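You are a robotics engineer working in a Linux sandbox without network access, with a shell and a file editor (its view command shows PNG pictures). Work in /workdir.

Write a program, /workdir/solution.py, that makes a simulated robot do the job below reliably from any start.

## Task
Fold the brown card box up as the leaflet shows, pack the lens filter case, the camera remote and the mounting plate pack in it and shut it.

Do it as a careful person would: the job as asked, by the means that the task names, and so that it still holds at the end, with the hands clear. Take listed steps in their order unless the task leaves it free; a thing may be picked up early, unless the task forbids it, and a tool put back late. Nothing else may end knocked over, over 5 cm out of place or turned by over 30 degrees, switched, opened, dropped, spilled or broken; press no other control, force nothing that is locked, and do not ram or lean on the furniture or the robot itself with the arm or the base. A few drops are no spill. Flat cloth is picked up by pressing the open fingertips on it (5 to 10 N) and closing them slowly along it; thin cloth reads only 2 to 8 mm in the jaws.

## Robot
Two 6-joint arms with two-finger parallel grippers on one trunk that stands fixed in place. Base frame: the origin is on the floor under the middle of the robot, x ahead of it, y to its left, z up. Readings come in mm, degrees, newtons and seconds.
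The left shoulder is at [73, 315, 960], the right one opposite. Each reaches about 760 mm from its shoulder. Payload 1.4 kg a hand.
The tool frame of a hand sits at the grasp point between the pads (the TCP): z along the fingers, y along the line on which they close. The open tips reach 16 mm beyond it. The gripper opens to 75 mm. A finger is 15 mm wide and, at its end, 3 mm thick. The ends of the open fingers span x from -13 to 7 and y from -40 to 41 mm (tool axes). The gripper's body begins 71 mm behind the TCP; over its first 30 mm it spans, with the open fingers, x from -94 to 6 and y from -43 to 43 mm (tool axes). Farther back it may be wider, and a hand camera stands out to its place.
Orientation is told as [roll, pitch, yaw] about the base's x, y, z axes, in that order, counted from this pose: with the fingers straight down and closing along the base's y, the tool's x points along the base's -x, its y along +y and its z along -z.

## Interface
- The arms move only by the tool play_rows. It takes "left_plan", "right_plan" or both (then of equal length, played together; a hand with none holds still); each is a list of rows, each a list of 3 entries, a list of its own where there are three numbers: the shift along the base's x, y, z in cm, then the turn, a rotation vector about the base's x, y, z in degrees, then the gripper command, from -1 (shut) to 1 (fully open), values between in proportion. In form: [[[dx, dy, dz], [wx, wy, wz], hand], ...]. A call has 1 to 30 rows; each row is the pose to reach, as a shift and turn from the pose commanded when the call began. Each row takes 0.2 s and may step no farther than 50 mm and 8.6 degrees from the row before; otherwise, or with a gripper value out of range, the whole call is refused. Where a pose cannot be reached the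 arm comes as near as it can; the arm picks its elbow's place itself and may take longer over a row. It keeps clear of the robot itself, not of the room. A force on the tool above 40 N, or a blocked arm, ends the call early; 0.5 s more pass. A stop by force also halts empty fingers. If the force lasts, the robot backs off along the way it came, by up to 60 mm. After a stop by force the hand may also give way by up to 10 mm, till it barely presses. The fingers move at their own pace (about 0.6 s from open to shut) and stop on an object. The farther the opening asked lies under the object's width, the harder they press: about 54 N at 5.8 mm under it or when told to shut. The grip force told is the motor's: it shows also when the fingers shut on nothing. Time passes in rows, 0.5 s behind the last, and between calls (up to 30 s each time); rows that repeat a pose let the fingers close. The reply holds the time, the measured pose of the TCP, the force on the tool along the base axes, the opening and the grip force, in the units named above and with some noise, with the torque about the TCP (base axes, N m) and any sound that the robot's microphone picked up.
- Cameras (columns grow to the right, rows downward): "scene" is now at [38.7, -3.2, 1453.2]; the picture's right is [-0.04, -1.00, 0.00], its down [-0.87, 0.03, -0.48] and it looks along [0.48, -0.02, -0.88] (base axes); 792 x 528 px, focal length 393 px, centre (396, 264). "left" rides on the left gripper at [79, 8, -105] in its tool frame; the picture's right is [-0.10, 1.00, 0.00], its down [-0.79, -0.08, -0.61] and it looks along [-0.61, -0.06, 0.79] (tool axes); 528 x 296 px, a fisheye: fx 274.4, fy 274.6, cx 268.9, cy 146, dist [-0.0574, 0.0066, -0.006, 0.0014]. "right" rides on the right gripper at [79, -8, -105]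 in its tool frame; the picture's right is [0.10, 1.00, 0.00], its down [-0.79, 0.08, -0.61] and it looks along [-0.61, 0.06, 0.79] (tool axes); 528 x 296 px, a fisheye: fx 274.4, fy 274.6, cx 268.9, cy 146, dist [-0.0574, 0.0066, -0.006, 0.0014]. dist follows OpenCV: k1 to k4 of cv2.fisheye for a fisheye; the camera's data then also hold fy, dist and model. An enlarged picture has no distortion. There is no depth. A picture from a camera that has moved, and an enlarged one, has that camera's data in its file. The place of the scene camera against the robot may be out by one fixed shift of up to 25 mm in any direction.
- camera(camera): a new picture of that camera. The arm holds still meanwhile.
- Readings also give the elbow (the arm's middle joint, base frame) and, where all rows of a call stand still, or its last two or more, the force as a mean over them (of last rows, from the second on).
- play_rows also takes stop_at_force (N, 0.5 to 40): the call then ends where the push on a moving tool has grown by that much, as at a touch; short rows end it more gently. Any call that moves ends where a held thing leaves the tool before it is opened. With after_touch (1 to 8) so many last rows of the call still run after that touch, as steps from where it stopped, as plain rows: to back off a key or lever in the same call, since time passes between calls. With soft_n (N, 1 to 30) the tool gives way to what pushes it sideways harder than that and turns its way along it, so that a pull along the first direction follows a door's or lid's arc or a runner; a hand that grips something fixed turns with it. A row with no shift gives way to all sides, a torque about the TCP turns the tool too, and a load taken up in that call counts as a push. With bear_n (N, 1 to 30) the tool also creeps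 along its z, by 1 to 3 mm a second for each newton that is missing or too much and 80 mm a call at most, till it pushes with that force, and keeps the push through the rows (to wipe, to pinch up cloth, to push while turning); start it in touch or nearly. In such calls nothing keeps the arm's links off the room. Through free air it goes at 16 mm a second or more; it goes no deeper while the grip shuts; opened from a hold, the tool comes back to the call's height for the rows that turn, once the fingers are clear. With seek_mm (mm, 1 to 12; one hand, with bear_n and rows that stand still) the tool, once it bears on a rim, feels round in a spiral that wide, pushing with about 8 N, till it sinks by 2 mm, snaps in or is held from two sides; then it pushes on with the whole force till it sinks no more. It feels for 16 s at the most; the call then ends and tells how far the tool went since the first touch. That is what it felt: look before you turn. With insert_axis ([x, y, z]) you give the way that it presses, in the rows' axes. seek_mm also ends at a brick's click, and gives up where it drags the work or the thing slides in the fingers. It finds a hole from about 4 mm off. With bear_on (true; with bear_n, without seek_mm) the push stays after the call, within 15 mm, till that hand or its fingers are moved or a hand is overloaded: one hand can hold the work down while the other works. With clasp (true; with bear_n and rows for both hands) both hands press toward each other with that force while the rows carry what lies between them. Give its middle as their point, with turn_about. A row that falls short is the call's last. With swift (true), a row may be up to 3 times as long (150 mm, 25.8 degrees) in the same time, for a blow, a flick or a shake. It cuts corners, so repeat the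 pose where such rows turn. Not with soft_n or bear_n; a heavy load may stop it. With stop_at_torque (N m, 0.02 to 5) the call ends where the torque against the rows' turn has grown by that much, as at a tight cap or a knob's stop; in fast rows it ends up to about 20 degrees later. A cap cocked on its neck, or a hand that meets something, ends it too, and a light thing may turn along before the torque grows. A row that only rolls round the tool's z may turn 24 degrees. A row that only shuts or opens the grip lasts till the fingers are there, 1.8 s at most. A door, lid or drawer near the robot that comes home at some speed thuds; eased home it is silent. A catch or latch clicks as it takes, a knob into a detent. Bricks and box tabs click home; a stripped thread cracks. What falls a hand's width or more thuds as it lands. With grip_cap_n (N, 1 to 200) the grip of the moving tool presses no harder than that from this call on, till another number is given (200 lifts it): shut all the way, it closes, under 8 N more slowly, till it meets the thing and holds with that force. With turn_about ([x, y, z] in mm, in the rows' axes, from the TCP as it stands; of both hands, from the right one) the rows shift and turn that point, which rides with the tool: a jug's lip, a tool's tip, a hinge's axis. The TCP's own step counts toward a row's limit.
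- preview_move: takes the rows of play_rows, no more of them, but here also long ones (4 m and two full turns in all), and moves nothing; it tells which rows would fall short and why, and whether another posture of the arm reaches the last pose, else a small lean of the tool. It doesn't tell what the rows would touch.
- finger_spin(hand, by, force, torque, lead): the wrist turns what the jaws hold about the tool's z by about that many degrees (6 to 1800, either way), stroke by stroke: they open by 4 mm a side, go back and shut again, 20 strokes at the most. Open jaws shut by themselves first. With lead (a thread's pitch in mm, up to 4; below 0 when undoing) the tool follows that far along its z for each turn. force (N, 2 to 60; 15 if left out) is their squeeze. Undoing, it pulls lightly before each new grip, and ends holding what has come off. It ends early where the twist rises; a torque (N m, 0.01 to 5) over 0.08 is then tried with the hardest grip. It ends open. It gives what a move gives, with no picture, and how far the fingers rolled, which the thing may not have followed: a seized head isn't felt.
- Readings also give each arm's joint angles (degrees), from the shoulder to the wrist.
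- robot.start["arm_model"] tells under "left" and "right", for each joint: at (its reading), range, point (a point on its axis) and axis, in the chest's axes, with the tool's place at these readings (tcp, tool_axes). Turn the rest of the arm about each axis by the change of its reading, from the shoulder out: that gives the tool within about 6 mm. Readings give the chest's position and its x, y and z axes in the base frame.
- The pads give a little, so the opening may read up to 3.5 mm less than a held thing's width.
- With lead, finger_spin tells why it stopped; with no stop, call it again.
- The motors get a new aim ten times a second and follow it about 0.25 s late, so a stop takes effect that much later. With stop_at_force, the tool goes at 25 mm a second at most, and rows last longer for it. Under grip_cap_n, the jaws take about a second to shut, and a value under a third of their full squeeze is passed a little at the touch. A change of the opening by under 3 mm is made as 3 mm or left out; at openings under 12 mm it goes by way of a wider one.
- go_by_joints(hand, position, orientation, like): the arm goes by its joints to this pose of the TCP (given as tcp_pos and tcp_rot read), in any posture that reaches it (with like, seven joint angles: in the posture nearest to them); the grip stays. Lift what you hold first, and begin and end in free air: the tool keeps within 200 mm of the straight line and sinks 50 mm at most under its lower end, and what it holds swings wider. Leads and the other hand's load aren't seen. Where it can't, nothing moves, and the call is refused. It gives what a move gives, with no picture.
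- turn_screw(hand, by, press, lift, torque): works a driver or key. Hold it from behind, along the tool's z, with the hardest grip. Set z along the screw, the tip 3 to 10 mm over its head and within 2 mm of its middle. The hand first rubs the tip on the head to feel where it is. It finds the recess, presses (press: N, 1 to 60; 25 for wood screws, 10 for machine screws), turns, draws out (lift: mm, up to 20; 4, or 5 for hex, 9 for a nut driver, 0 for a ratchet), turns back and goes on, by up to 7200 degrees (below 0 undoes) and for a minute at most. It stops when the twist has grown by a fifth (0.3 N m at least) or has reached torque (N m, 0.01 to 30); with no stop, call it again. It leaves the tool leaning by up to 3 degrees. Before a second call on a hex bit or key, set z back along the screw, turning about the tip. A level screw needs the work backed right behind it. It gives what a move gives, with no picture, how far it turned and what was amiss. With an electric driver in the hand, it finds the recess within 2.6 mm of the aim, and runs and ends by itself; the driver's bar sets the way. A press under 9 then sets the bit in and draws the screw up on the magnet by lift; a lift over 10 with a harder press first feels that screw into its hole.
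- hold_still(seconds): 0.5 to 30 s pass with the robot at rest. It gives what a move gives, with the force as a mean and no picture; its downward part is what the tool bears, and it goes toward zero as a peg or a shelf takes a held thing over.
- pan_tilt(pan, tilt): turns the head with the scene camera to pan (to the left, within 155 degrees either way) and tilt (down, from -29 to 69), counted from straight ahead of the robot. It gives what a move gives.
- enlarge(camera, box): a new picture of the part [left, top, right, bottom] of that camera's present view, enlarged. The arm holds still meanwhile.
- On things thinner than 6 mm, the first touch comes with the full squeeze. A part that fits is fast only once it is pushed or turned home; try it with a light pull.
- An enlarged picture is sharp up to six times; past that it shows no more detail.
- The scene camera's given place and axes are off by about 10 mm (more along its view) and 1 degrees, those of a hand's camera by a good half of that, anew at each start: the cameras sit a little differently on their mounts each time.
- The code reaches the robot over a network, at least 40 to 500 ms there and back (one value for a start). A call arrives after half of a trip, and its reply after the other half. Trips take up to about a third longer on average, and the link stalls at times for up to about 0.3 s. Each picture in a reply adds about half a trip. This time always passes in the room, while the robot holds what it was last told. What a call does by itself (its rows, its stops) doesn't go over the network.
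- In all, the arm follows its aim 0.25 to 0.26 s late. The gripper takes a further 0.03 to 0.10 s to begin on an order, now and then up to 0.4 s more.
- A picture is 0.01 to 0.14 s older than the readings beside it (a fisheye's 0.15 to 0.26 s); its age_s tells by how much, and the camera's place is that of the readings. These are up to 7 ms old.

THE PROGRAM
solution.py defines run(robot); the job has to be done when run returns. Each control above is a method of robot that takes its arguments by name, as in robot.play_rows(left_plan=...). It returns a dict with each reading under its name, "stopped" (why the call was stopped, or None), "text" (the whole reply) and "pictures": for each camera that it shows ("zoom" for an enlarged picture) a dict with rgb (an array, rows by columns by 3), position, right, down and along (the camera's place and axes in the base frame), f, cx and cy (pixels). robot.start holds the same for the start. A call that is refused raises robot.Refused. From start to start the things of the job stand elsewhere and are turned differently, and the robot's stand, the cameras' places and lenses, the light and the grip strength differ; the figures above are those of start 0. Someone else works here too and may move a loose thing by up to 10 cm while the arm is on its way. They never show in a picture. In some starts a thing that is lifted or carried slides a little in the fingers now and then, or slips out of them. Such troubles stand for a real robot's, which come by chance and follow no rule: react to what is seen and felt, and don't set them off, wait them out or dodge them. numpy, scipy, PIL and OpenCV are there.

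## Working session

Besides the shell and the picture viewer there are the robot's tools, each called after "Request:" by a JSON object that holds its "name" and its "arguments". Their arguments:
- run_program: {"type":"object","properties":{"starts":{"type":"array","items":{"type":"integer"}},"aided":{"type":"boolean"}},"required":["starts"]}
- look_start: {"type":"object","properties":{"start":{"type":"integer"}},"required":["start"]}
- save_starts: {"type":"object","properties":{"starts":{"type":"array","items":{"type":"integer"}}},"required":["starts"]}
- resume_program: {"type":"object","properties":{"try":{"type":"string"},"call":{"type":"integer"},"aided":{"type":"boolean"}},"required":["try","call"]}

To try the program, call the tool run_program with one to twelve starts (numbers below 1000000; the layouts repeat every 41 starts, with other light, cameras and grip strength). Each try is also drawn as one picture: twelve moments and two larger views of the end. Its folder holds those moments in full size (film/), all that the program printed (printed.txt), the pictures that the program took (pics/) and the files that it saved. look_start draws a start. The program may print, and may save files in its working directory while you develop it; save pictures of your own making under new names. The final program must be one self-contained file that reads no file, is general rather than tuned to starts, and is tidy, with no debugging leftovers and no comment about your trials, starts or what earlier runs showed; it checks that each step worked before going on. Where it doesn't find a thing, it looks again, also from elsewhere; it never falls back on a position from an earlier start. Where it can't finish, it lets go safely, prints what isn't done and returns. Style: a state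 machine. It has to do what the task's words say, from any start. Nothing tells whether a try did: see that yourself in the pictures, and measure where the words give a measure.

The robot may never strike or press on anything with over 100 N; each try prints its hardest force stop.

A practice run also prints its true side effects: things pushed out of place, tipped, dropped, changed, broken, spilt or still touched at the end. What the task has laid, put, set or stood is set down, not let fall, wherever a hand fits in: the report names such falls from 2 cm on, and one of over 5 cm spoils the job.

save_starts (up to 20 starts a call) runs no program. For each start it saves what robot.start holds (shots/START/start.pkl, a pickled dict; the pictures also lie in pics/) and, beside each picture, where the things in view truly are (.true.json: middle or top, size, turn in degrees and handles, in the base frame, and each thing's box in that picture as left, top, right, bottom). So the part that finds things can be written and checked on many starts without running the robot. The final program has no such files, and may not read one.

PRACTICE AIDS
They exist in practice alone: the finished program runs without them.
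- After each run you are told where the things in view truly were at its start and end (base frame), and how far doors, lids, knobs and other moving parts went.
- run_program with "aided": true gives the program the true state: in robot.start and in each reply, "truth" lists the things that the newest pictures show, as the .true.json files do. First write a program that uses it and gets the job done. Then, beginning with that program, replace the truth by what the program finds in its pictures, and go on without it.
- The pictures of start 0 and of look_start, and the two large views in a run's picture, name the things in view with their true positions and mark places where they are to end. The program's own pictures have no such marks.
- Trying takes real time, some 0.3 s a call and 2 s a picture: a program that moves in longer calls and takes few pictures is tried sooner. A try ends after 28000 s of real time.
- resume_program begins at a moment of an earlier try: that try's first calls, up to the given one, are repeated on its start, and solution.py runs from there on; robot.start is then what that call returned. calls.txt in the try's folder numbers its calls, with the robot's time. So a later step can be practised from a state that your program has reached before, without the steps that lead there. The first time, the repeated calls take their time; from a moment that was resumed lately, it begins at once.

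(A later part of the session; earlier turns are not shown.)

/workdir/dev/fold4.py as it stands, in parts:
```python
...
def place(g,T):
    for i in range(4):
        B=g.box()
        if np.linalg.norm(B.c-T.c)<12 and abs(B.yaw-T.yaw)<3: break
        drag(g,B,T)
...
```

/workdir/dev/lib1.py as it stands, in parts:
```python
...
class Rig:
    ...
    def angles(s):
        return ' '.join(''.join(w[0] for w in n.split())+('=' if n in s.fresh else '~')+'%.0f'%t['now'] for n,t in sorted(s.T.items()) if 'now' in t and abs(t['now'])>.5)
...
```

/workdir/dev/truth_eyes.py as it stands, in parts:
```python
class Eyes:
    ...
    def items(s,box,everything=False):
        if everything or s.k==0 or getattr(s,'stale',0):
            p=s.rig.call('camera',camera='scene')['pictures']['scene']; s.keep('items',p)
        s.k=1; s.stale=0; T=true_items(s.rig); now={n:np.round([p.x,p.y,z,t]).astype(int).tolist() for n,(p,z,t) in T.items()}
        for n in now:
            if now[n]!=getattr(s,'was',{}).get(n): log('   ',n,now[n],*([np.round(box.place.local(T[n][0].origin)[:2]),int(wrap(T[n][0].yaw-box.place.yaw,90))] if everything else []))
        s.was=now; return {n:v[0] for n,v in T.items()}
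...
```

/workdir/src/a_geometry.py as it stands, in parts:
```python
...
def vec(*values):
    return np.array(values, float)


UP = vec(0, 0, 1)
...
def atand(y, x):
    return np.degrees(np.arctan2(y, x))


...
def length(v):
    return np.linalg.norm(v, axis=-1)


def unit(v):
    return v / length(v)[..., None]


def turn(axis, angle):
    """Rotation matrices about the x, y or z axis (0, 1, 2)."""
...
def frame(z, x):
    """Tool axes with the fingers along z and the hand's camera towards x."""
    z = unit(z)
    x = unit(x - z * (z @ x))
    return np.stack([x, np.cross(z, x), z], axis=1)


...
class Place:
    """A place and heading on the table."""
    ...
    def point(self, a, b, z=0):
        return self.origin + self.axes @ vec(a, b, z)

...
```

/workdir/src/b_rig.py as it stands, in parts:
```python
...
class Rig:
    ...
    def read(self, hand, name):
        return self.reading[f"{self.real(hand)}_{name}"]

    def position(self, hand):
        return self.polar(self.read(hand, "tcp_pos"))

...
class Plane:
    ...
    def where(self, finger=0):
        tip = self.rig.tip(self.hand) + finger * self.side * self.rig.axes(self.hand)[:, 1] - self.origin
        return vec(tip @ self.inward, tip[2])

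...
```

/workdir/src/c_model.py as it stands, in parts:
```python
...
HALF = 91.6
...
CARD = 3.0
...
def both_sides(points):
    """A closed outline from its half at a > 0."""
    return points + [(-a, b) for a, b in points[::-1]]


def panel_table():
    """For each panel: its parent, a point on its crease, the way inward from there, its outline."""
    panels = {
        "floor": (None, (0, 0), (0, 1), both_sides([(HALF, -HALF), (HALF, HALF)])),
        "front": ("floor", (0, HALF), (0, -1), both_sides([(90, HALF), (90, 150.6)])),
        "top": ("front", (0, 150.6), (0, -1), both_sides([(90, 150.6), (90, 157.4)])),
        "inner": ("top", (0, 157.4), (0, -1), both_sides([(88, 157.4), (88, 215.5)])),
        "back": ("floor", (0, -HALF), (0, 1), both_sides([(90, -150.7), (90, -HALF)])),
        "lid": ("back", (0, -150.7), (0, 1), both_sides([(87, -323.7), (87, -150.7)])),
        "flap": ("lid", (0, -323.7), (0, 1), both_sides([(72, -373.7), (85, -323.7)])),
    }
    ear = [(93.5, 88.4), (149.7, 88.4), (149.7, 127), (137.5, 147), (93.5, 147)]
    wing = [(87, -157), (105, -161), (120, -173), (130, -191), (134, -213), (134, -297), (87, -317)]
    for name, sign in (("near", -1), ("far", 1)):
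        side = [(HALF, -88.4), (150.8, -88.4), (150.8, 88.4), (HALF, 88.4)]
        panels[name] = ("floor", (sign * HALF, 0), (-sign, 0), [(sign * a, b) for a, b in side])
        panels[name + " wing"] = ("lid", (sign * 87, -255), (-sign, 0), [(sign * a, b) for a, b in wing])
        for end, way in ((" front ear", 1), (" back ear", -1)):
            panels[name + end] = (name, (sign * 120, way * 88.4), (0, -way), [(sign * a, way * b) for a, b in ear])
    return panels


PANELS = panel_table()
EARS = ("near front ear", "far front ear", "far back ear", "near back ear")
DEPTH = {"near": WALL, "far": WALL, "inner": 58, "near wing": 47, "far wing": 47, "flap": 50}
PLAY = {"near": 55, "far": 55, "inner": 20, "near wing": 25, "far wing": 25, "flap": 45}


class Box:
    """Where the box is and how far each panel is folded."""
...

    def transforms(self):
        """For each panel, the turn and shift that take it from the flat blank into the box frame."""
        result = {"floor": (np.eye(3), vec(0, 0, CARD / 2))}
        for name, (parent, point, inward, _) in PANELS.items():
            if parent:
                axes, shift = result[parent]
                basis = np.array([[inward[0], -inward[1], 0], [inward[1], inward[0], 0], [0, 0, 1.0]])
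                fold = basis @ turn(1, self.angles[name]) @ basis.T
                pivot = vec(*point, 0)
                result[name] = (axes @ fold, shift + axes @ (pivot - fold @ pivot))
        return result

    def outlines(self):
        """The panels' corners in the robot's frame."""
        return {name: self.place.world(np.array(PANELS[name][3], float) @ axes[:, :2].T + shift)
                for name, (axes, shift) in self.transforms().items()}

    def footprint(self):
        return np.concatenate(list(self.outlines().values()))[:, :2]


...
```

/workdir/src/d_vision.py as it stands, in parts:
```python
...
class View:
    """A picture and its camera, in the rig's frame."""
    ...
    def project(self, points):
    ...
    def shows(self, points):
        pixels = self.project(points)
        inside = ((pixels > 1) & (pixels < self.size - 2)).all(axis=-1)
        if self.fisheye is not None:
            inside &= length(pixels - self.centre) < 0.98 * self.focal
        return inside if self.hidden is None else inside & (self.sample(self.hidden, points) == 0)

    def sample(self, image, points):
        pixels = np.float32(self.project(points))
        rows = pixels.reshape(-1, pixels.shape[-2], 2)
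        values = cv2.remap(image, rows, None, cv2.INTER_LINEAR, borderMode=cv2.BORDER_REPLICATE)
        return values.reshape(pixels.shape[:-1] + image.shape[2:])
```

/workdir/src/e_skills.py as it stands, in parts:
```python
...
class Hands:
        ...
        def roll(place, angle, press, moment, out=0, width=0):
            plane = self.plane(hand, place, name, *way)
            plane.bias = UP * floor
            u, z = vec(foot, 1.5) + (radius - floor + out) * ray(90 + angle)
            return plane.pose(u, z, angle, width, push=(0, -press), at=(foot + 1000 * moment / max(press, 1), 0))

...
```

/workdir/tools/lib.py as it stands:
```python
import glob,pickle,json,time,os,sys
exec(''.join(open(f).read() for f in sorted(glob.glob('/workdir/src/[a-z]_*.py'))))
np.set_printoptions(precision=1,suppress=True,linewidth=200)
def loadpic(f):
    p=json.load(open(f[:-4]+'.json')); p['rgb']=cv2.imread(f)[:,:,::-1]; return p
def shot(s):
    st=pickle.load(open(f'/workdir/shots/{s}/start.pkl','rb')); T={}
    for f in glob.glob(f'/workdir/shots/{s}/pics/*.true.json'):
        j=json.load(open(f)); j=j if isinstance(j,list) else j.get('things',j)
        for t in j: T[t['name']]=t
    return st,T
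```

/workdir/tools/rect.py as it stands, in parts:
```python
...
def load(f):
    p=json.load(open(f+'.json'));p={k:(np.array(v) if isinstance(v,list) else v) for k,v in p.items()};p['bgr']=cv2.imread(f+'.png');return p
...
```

View /workdir/view/a.png

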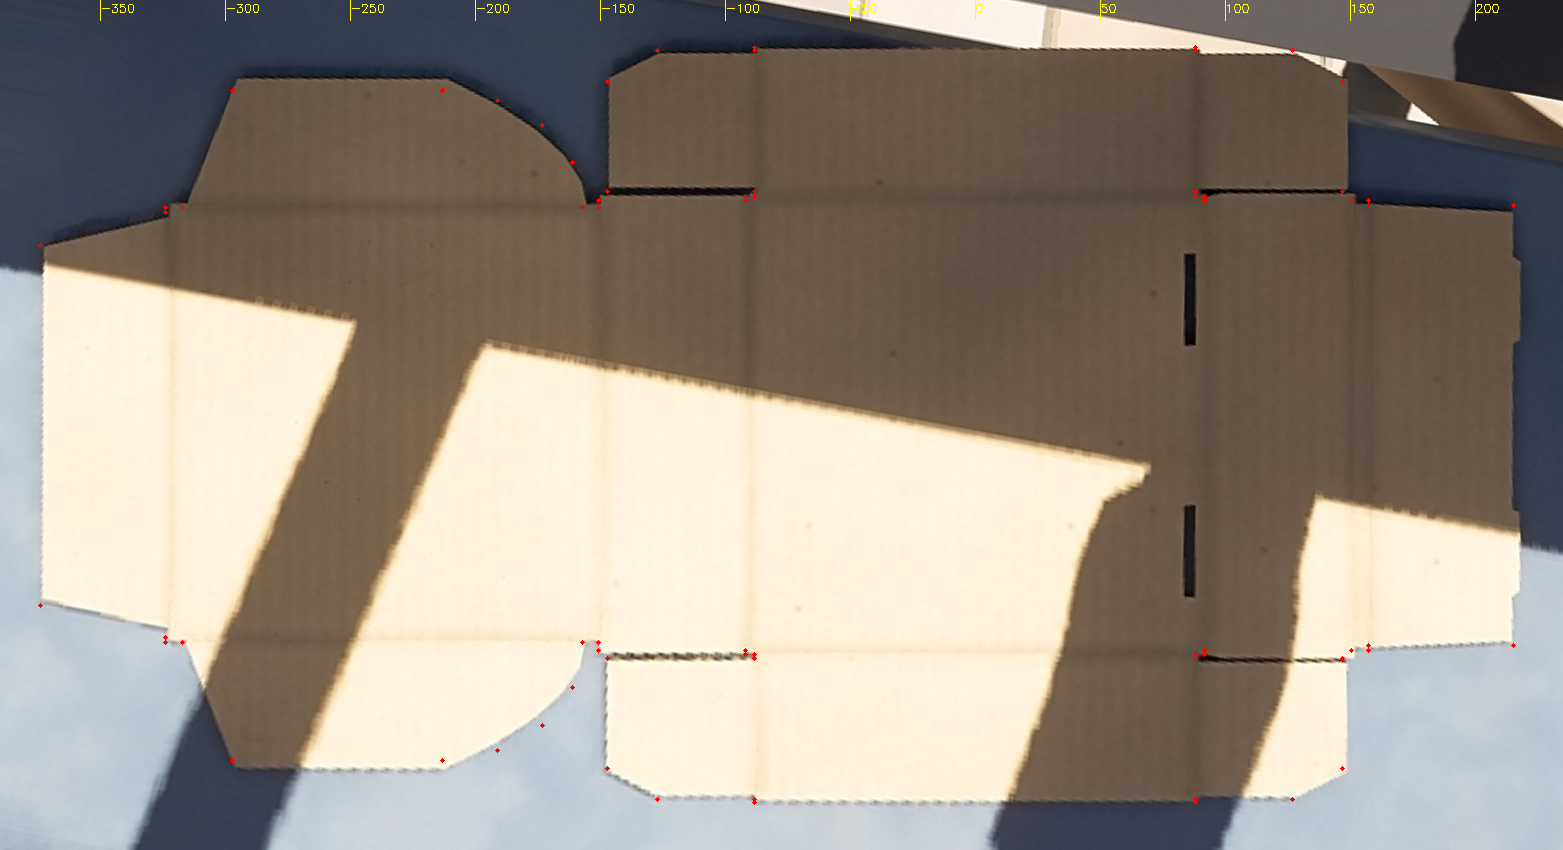

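```bash
cd /workdir; python - <<'E'
p='src/c_model.py'; s=open(p).read()
a=s.index('        "front": ("floor"'); b=s.index('    for name, sign in (("near"')
s=s[:a]+'''        "front": ("floor", (0, HALF), (0, -1), both_sides([(HALF, HALF), (HALF, 150.6)])),
        "top": ("front", (0, 150.6), (0, -1), both_sides([(89, 150.6), (89, 157.4)])),
        "inner": ("top", (0, 157.4), (0, -1), both_sides([(88, 157.4), (86, 214.5)])),
        "back": ("floor", (0, -HALF), (0, 1), both_sides([(HALF, -150.7), (HALF, -HALF)])),
        "lid": ("back", (0, -150.7), (0, 1), both_sides([(87.5, -323.7), (87.5, -150.7)])),
        "flap": ("lid", (0, -323.7), (0, 1), both_sides([(70.5, -374), (82.5, -323.7)])),
    }
    ear = [(94.5, 88.4), (149, 88.4), (149, 127), (137.5, 147.7), (94.5, 147.7)]
    wing = [(87, -157.4), (102, -161), (116, -174), (128, -192), (138, -212.5), (138, -296.5), (87, -316.5)]
'''+s[b:]
s=s.replace('"inner": 58, "near wing": 47, "far wing": 47','"inner": 57, "near wing": 51, "far wing": 51')
a=s.index("    def transforms(self):"); b=s.index("    def footprint")
s=s[:a]+'''    def transforms(self):
        """For each panel, the turn and shift that take it from the flat blank into the robot's frame."""
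        folds = CREASE_AXES @ turn(1, vec(*map(self.angles.get, PANELS))) @ np.swapaxes(CREASE_AXES, 1, 2)
        turns, shifts = [self.place.axes], [self.place.point(0, 0, CARD / 2)]
        for parent, fold, pivot in zip(PARENTS, folds[1:], CREASE_POINTS[1:]):
            turns.append(turns[parent] @ fold)
            shifts.append(shifts[parent] + (turns[parent] - turns[-1]) @ pivot)
        return np.array(turns), np.array(shifts)

    def outlines(self):
        """The panels' corners in the robot's frame."""
        return {name: np.array(PANELS[name][3]) @ axes[:, :2].T + shift
                for name, axes, shift in zip(PANELS, *self.transforms())}

'''+s[b:]
s=s.replace('''PANELS = panel_table()
''','''PANELS = panel_table()
PARENTS = [list(PANELS).index(parent) for parent, *_ in PANELS.values() if parent]
CREASE_POINTS = np.array([(*point, 0) for _, point, _, _ in PANELS.values()], float)
CREASE_AXES = np.array([turn(2, atand(inward[1], inward[0])) for _, _, inward, _ in PANELS.values()])
''')
open(p,'w').write(s)
E
cat >> src/d_vision.py <<'E'


def edge_table(spacing):
    """Points along the edges of both faces of all panels, and the half planes that bound each panel."""
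    rows, bounds = [], np.zeros((len(PANELS), 7, 3))
    for index, (*_, outline) in enumerate(PANELS.values()):
        outline = np.array([(a, b, 0) for a, b in outline], float)
        for number, (start, end) in enumerate(zip(outline, np.roll(outline, -1, axis=0))):
            out = np.cross(unit(end - start), UP)
            out *= np.sign(out @ (start - outline.mean(axis=0)))
            bounds[index, number] = *out[:2], -out @ start
            count = round(length(end - start) / spacing)
            rows += [(start + (end - start) * (step + 0.5) / count + face * CARD / 2, out, face, vec(index, 0, 0))
                     for step in range(count) for face in (UP, -UP)]
    points, outs, faces, panels = np.swapaxes(np.array(rows), 0, 1)
    return points, outs, faces, panels[:, 0].astype(int), bounds


EDGE_POINTS, EDGE_OUTS, EDGE_FACES, EDGE_PANELS, BOUNDS = edge_table(7)


def edge_points(box, chosen):
    turns, shifts = box.transforms()
    panels = EDGE_PANELS[chosen]
    return np.einsum("nij,nj->ni", turns[panels], EDGE_POINTS[chosen]) + shifts[panels]


def card_on_rays(box, eye, points):
    """How far beyond each point the ray from the eye first meets card; inf where it meets none."""
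    turns, shifts = box.transforms()
    start = (eye - shifts)[:, None] @ turns
    way = (points - eye) @ turns
    share = -start[..., 2] / (way[..., 2] + 1e-9)
    hits = start + share[..., None] * way
    hits[..., 2] = 1
    inside = (hits @ np.swapaxes(BOUNDS, 1, 2)).max(axis=-1) <= 0
    return (np.where(inside & (share > 0), share, np.inf).min(axis=0) - 1) * length(points - eye)


class Edges:
    """The edges of the box that a camera sees: its outline against the table, and edges in front of more card."""

    def __init__(self, box, view):
        turns = box.transforms()[0][EDGE_PANELS]
        points = edge_points(box, slice(None))
        outs, faces = (np.einsum("nij,nj->ni", turns, part) for part in (EDGE_OUTS, EDGE_FACES))
        rays = unit(points - view.position)
        chosen = np.flatnonzero(((outs * rays).sum(-1) * (faces * rays).sum(-1) < 0) & view.shows(points))
        points, outs, faces, rays = points[chosen], outs[chosen], faces[chosen], rays[chosen]
        across = np.cross(rays, np.cross(outs, faces))
        normals = unit(across) * np.sign((across * (outs + faces)).sum(-1))[:, None]
        behind = card_on_rays(box, view.position, np.concatenate([points + 3 * normals, points + 7 * normals]))
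        behind = behind.reshape(2, -1).min(axis=0)
        keep = (behind > 12) & (length(across) > 0.3)
        self.chosen, self.points, self.normals = chosen[keep], points[keep], normals[keep]
        self.outer = np.isinf(behind[keep])

    def beside(self, offsets):
        return self.points[:, None] + self.normals[:, None] * np.reshape(offsets, (-1, 1))


def card_map(view, edges):
    """From 1 on brown card to -1 on the table, by the colours found on both sides of the outline."""
    inside, beyond = view.sample(view.warmth, edges.beside([-12, -8, 8, 12])[edges.outer]).reshape(-1, 2, 2).transpose(1, 0, 2)
    card, table = np.percentile(inside, 60), np.percentile(beyond, 40)
    return np.clip((view.warmth - (card + table) / 2) / (0.35 * max(card - table, 0.3)), -1, 1)


def match(view, card, edges, reach):
    """How far outward of each edge point the picture shows the card's edge, and how clearly (0 to 1)."""
    step = max(0.5, reach / 12)
    offsets = step * np.arange(-round(reach / step) - 4, round(reach / step) + 5)
    profiles = view.sample(card, edges.beside(offsets))
    drops = ndimage.correlate1d(profiles, vec(1, 1.5, 1.5, 1, 0, -1, -1.5, -1.5, -1) / 10, axis=1)[:, 3:-3]
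    best = 1 + np.argmax(drops[:, 1:-1] - 0.2 * abs(offsets[4:-4]) / reach, axis=1)
    before, peak, after = (drops[np.arange(len(best)), best + k] for k in (-1, 0, 1))
    fraction = np.clip((after - before) / (2 * np.maximum(2 * peak - before - after, 1e-3)), -0.5, 0.5)
    return offsets[best + 3] + step * fraction, np.clip(2 * peak - 0.3, 0, 1) * edges.outer
E
cat > /tmp/r.py <<'E'
exec(open('/workdir/tools/lib.py').read())
def fitcam(V,B,reaches=(24,16,10,6,4,3,3),sig=vec(15,15,15,4,4,4)):
    p0,a0=V.position.copy(),V.axes.copy(); x=np.zeros(6)
    for r in reaches:
        E=Edges(B,V); card=card_map(V,E); off,w=match(V,card,E,r)
        J=np.c_[-E.normals,-np.cross(E.points-V.position,E.normals)*np.pi/180]; dx=np.zeros(6)
        for k in range(4):
            res=off-J@dx; W=w/(1+(res/(r/4+.3))**2)**2/1.5**2
            H=J.T@(W[:,None]*J)+np.diag(sig**-2.); dx=np.linalg.solve(H,J.T@(W*off)-x/sig**2)
        x=x+dx; V.position=p0+x[:3]; V.axes=Rotation.from_rotvec(np.radians(x[3:])).as_matrix()@a0
    return x,E,off-J@dx,w,H
def draw(V,E,res,w,k=1):
    im=cv2.resize(V.rgb[:,:,::-1].astype(np.uint8),None,fx=k,fy=k)
    for p,o,r,ww in zip(V.project(E.points),E.outer,res,w): cv2.circle(im,tuple(np.int32(p*k+k/2)),1,(255,255,0) if not o else (0,255,0) if ww>.3 and abs(r)<1.5 else (0,0,255),-1)
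    return im
if __name__=='__main__':
  acc={}
  for s in(14,8,5):
    d=pickle.load(open(f'runs/076_start{s}/cal.pkl','rb')); V=View(d['zoom'],1); B=Box(Place(*d['place'])); t=time.time()
    x,E,res,w,H=fitcam(V,B,sig=vec(30,30,30,2,2,2)); print(s,x,np.sqrt(np.diag(np.linalg.inv(H))),len(res),(w>.3).mean(),np.median(res[w>.3]),res[w>.3].std(),time.time()-t)
    for c,r,ww in zip(E.chosen,res,w):
        if ww>.3: acc.setdefault((list(PANELS)[EDGE_PANELS[c]],*np.round(EDGE_OUTS[c][:2],1).tolist()),[]).append(r)
  for k,v in acc.items(): print(k,len(v),round(np.median(v),1),end='; ')
E
python /tmp/r.py
```

```text
14 [ -3.3  10.1 -21.7   0.6  -0.2  -0.3] [2.2 2.9 1.5 0.2 0.2 0.1] 258 0.7054263565891473 0.027129265183736602 0.5948470495268695 0.038756370544433594
8 [-16.8  -5.1 -11.5   0.8  -1.3  -0.4] [2.3 2.5 1.4 0.2 0.2 0.1] 259 0.8803088803088803 0.002012725054112402 0.6259721024835956 0.03365278244018555
5 [ 14.4  15.9 -25.2  -0.7  -0.1   0.5] [2.9 2.7 1.8 0.2 0.2 0.1] 258 0.6937984496124031 0.011017416540555821 0.5763494386029115 0.03191995620727539
('top', 1.0, 0.0) 3 -0.2; ('top', -1.0, 0.0) 3 -0.2; ('inner', 1.0, 0.0) 14 0.4; ('inner', 0.0, 1.0) 58 -0.1; ('inner', -1.0, 0.0) 24 0.1; ('lid', 1.0, 0.0) 6 0.3; ('lid', -1.0, 0.0) 5 0.6; ('lid', 0.0, -1.0) 5 0.3; ('flap', 1.0, -0.2) 16 -0.0; ('flap', -1.0, -0.2) 14 0.1; ('flap', 0.0, -1.0) 53 -0.2; ('near', -1.0, -0.0) 62 -0.1; ('near wing', -0.2, 1.0) 6 1.1; ('near wing', -0.7, 0.7) 9 0.2; ('near wing', -0.8, 0.6) 9 -0.0; ('near wing', -0.9, 0.4) 6 -0.1; ('near wing', -1.0, 0.0) 25 -0.0; ('near wing', -0.4, -0.9) 16 0.1; ('near front ear', -0.0, 1.0) 17 0.4; ('near back ear', -1.0, 0.0) 18 -0.2; ('near back ear', -0.9, -0.5) 9 0.6; ('near back ear', 0.0, -1.0) 18 0.2; ('far', 1.0, 0.0) 47 -0.2; ('far wing', 0.8, 0.6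) 9 -0.1; ('far wing', 1.0, -0.0) 18 0.2; ('far wing', 0.4, -0.9) 18 0.2; ('far front ear', 1.0, 0.0) 14 -0.1; ('far front ear', 0.9, 0.5) 9 0.8; ('far front ear', 0.0, 1.0) 17 0.6; ('far back ear', 1.0, -0.0) 14 -0.2; ('front', 0.0, 1.0) 1 1.7; ('back', 0.0, -1.0) 1 1.5; ('near front ear', -1.0, -0.0) 7 -0.2; ('near front ear', -0.9, 0.5) 6 0.7; ('far wing', 0.2, 1.0) 4 1.3; ('far wing', 0.7, 0.7) 6 0.2; ('far wing', 0.9, 0.4) 4 -0.2; ('far back ear', 0.9, -0.5) 6 0.2; ('far back ear', -0.0, -1.0) 12 0.2; 
```

```bash
cd /workdir; cat > /tmp/c.py <<'E'
src=open('/tmp/r.py').read().split("if __name__")[0]; exec(src)
def hide(V,w):
    m=np.zeros(V.warmth.shape,np.float32)
    for s in(-1,1): cv2.fillPoly(m,[np.int32([(264+s*(w-14),92),(264+s*(w+18),92),(264+s*(w+115),225),(264+s*(w+125),296),(264+s*(w-22),296)])],1)
    m[228:,90:440]=1; V.hidden=m
R={}
for s in(14,8,5):
    d=pickle.load(open(f'runs/076_start{s}/cal.pkl','rb')); B=Box(Place(*d['place'])); ims=[]
    for sh in d['shots']:
        V=View(sh['pic'],1); hide(V,sh['width']); p0,a0=V.position.copy(),V.axes.copy()
        x,E,res,w,H=fitcam(V,B,(30,24,18,14,10,6,4,3,3)); ok=(w>.3)&(abs(res)<1.5)
        sh.update(p0=p0,a0=a0,p=V.position,a=V.axes,H=H,q=ok.sum()/max(1,E.outer.sum()),n=ok.sum()); ims.append(draw(V,E,res,w)); del sh['pic']
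        if s==8: print(sh['hand'][0],np.round(sh['joints']).astype(int),x[:3],x[3:],'tool',x[3:]@sh['axes'],'sd',np.sqrt(np.diag(np.linalg.inv(H)))[:3],ok.sum(),round(sh['q'],2))
    R[s]=d
    if s==5: cv2.imwrite('view/a.png',np.vstack([np.hstack(ims[i:i+3]) for i in range(0,9,3)]))
pickle.dump(R,open('/tmp/cal.pkl','wb'))
E
python /tmp/c.py
```

```text
l [  64   31    0  104   42   99 -102] [ 1.2 -7.9  2.1] [ 3.4 -1.6 -4.4] tool [2.1 2.3 4.8] sd [1.7 3.6 1. ] 82 0.9
l [  9  32   0 106  57  75 -11] [11.7 -3.7  2.3] [ 1.9 -0.3 -5.2] tool [-2.8  1.8  4.4] sd [2.  0.7 1. ] 109 0.94
l [ 38  38   0  77  59  79 -66] [  8.2 -12.1   5.9] [ 3.1 -1.1 -4.5] tool [0.6 3.3 4.5] sd [1.9 1.6 1.6] 104 0.97
l [ 49   9   0 145   3 106 -55] [ 11.2 -11.3   8.5] [ 4.9 -0.8 -3.4] tool [0.3 2.9 5.3] sd [3.2 1.6 0.7] 68 0.86
l [ 28  26   0 114  45  72  70] [ 2.9  1.1 -6.4] [ 2.6 -0.9 -4.9] tool [-2.9 -2.3  4.2] sd [1.8 1.1 1. ] 92 0.95
l [ 13  30   0 108  60  90   0] [12.9 -2.8  2.8] [ 1.5  1.1 -5.5] tool [-2.9  1.4  4.8] sd [2.2 1.1 1. ] 115 0.91
l [ 25   4   0 139  39 100 -75] [ 10.  -16.2   4.8] [ 3.3  0.6 -4.7] tool [0.3 3.1 4.9] sd [2.7 1.3 0.8] 107 0.88
l [ 70  36   0 106  41 117 -51] [  5.4 -14.2   3.9] [ 4.6 -1.8 -4.5] tool [-1.2  3.6  5.5] sd [2.6 2.5 1.1] 86 0.91
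l [ 47  27   0 101  54  92 -34] [12.7 -9.6  5.7] [ 3.1 -1.  -5. ] tool [-1.7  2.9  4.9] sd [3.5 2.4 0.9] 83 0.97
l [40 50  0 73 58 98 30] [ 8.5 -0.3  1.9] [ 4.1 -0.2 -4.8] tool [-3.8 -0.1  5. ] sd [2.4 2.  1.2] 60 0.97
l [35 67  0 47 68 66 83] [-2.   1.8 -9.3] [ 2.7 -1.4 -4.8] tool [-2.6 -2.9  4.1] sd [2.  1.1 0.5] 85 0.98
l [ 55  43   0  83  51 114 110] [ 1.4  7.3 -7.2] [ 5.3 -0.1 -4.1] tool [-1.  -3.5  5.6] sd [1.8 1.1 0.7] 99 0.93
l [ 23  18   0 128  32  84 108] [-4.5 -1.1 -6.7] [ 3.3  0.3 -4.9] tool [-1.1 -3.2  4.8] sd [3.7 1.4 0.9] 73 0.94
l [ 64  58   0  70  75 111 -86] [  8.3 -10.4   5.2] [ 2.2  0.3 -4.2] tool [0.5 2.3 4. ] sd [9.5 5.7 4.7] 52 0.95
l [41 33  0 98 26 88 -5] [7.9 0.3 6. ] [ 4.9 -1.6 -3.1] tool [-3.   2.5  4.7] sd [3.1 4.4 1.2] 82 0.98
l [ 56  56   0  58  60 104 -38] [12.9 -8.   5.5] [ 3.8 -0.5 -4.4] tool [-0.6  2.6  5.1] sd [4.5 2.9 1. ] 54 0.98
l [33 34  0 91 55 91 54] [ 4.8  1.8 -2.8] [ 4.1 -0.1 -4.6] tool [-3.7 -1.6  4.7] sd [1.6 1.5 0.8] 95 0.92
l [34 57  0 55 78 95  2] [11.7 -5.2  6.1] [ 3.3  0.4 -4.9] tool [-3.5  1.6  4.5] sd [2.7 1.6 1.5] 92 0.96
l [ 68  52   0  62  65 101 -93] [ -1.6 -13.4   2.1] [ 3.9 -2.  -4.7] tool [2.  3.2 5.2] sd [2.1 1.6 1.1] 95 0.86
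l [ 43  40   0 105  47 124 -12] [ 12.6 -10.1   7.4] [ 4.   0.9 -4.6] tool [-3.   1.2  5.3] sd [2.3 3.2 0.6] 57 0.98
l [  56   26    0  110   41  104 -102] [  1.5 -16.    1.8] [ 4.3 -1.  -4.5] tool [2.4 2.6 5.3] sd [1.5 1.6 0.6] 86 0.96
l [ 46  31   0  98  50 114 -58] [  5.9 -16.2   8.2] [ 4.3 -0.2 -4.8] tool [-1.   3.   5.6] sd [4.2 2.3 1.9] 107 0.96
r [17 40  0 86 58 72 78] [-4.9  4.5  1.7] [-2.1 -0.1  2. ] tool [ 1.5 -1.9 -1.6] sd [4.1 2.5 1.2] 69 0.99
r [ 0 33  0 98 40 64 81] [-4.5  7.5  1.2] [-2.3  0.5  1.4] tool [ 1.5 -1.8 -1.3] sd [5.4 4.  1.5] 55 0.92
r [ 19  32   0 110  45  98 -47] [ 5.2  4.5 13. ] [-2.8 -0.4  2.1] tool [ 1.9  2.4 -1.8] sd [2.  1.4 1.3] 89 0.9
r [  56   42    0   82   46  103 -101] [-0.5  7.3  9.5] [-2.3 -1.7  1.5] tool [-0.9  2.3 -2.1] sd [2.7 1.5 1.4] 71 0.95
r [ 42  32   0 103  42 114  86] [-9.8  0.2  0.5] [-2.4 -1.2  1.9] tool [ 0.1 -2.5 -2.1] sd [2.2 3.1 0.8] 90 0.98
r [ 56  38   0  95  21  88 -19] [ 0.5 -5.6  6.2] [-2.8 -2.5  0.6] tool [ 2.6  1.9 -2.1] sd [2.1 0.7 0.9] 90 0.99
r [ 44  58   0  55  72 103 -68] [4.6 8.7 9. ] [-2.6 -1.   1.9] tool [ 0.3  2.7 -1.9] sd [4.9 3.3 4. ] 70 0.96
r [ 63  42   0 101   2  95 -74] [-1.  -2.6  9. ] [-2.6 -2.9  0.2] tool [ 0.   3.  -2.4] sd [3.4 2.4 1.2] 49 0.98
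r [ 23  28   0 108  53  81  46] [-2.4  5.4  5.4] [-2.9 -0.5  2. ] tool [ 2.8 -1.6 -1.4] sd [2.6 3.9 2.4] 69 0.97
r [38 46  0 75 79 98 31] [-1.7  1.7  3.8] [-2.1 -1.3  2.4] tool [ 2.7 -1.5 -1.5] sd [1.5 1.1 0.6] 82 0.94
r [ 32  22   0 104  50  93  40] [-5.8  1.4  3.5] [-3.  -1.   1.6] tool [ 2.6 -1.4 -1.9] sd [2.  3.  2.2] 91 0.91
r [ 52  36   0  96  29 102 -35] [ 1.9 -1.5  9.2] [-2.7 -1.7  1.4] tool [ 1.6  1.8 -2.5] sd [3.2 1.  1. ] 79 0.9
r [36 44  0 85 57 69 72] [-5.8  1.3 -0.4] [-2.2 -1.4  2.1] tool [ 1.6 -2.5 -1.6] sd [2.2 1.5 0.6] 101 0.97
r [ 56  52   0  65  46  95 -89] [-0.8  2.1  9. ] [-2.3 -2.2  1. ] tool [-0.5  2.7 -1.9] sd [3.3 1.9 3.2] 55 0.95
r [ 52  39   0  82  73  94 -15] [-1.2  4.7  6.8] [-2.2 -2.7  2.3] tool [ 3.9  1.  -1.3] sd [3.1 2.4 1.4] 94 0.95
r [ 22  12   0 129  12  81  75] [-8.7  3.1  0.3] [-2.7 -0.6  0.8] tool [ 1.2 -1.8 -1.9] sd [3.  3.6 1.2] 84 0.95
r [ 14  37   0  89  61  96 -35] [ 3.7  5.  11.4] [-2.7 -0.3  2.3] tool [ 2.3  1.8 -1.9] sd [2.1 0.8 1.8] 105 0.76
r [ 60  57   0  59  54  91 -29] [ 1.6 -1.3  7.6] [-2.8 -2.5  1.5] tool [ 2.3  2.5 -2.1] sd [2.4 1.2 0.8] 73 0.91
r [49 54  0 57 70 89 59] [-7.4 -1.2 -0.8] [-2.6 -2.   1.9] tool [ 2.3 -2.4 -1.8] sd [1.3 2.3 0.6] 127 0.94
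r [ 45  25   0 112  40 113 -50] [ 2.2  1.8 14.1] [-1.6 -1.1  1.6] tool [ 1.4  1.2 -1.6] sd [4.8 3.5 1.7] 53 0.98
r [ 46  25   0 115  46  94 -33] [ 2.   0.9 10.1] [-2.3 -2.5  2.1] tool [ 3.1  1.8 -1.7] sd [4.3 4.6 4.1] 58 0.97
r [ 35  23   0 108  42  84  96] [-10.9   2.5  -1. ] [-2.5 -1.7  1.6] tool [-0.1 -2.8 -1.9] sd [3.5 2.4 1.5] 69 0.97
```

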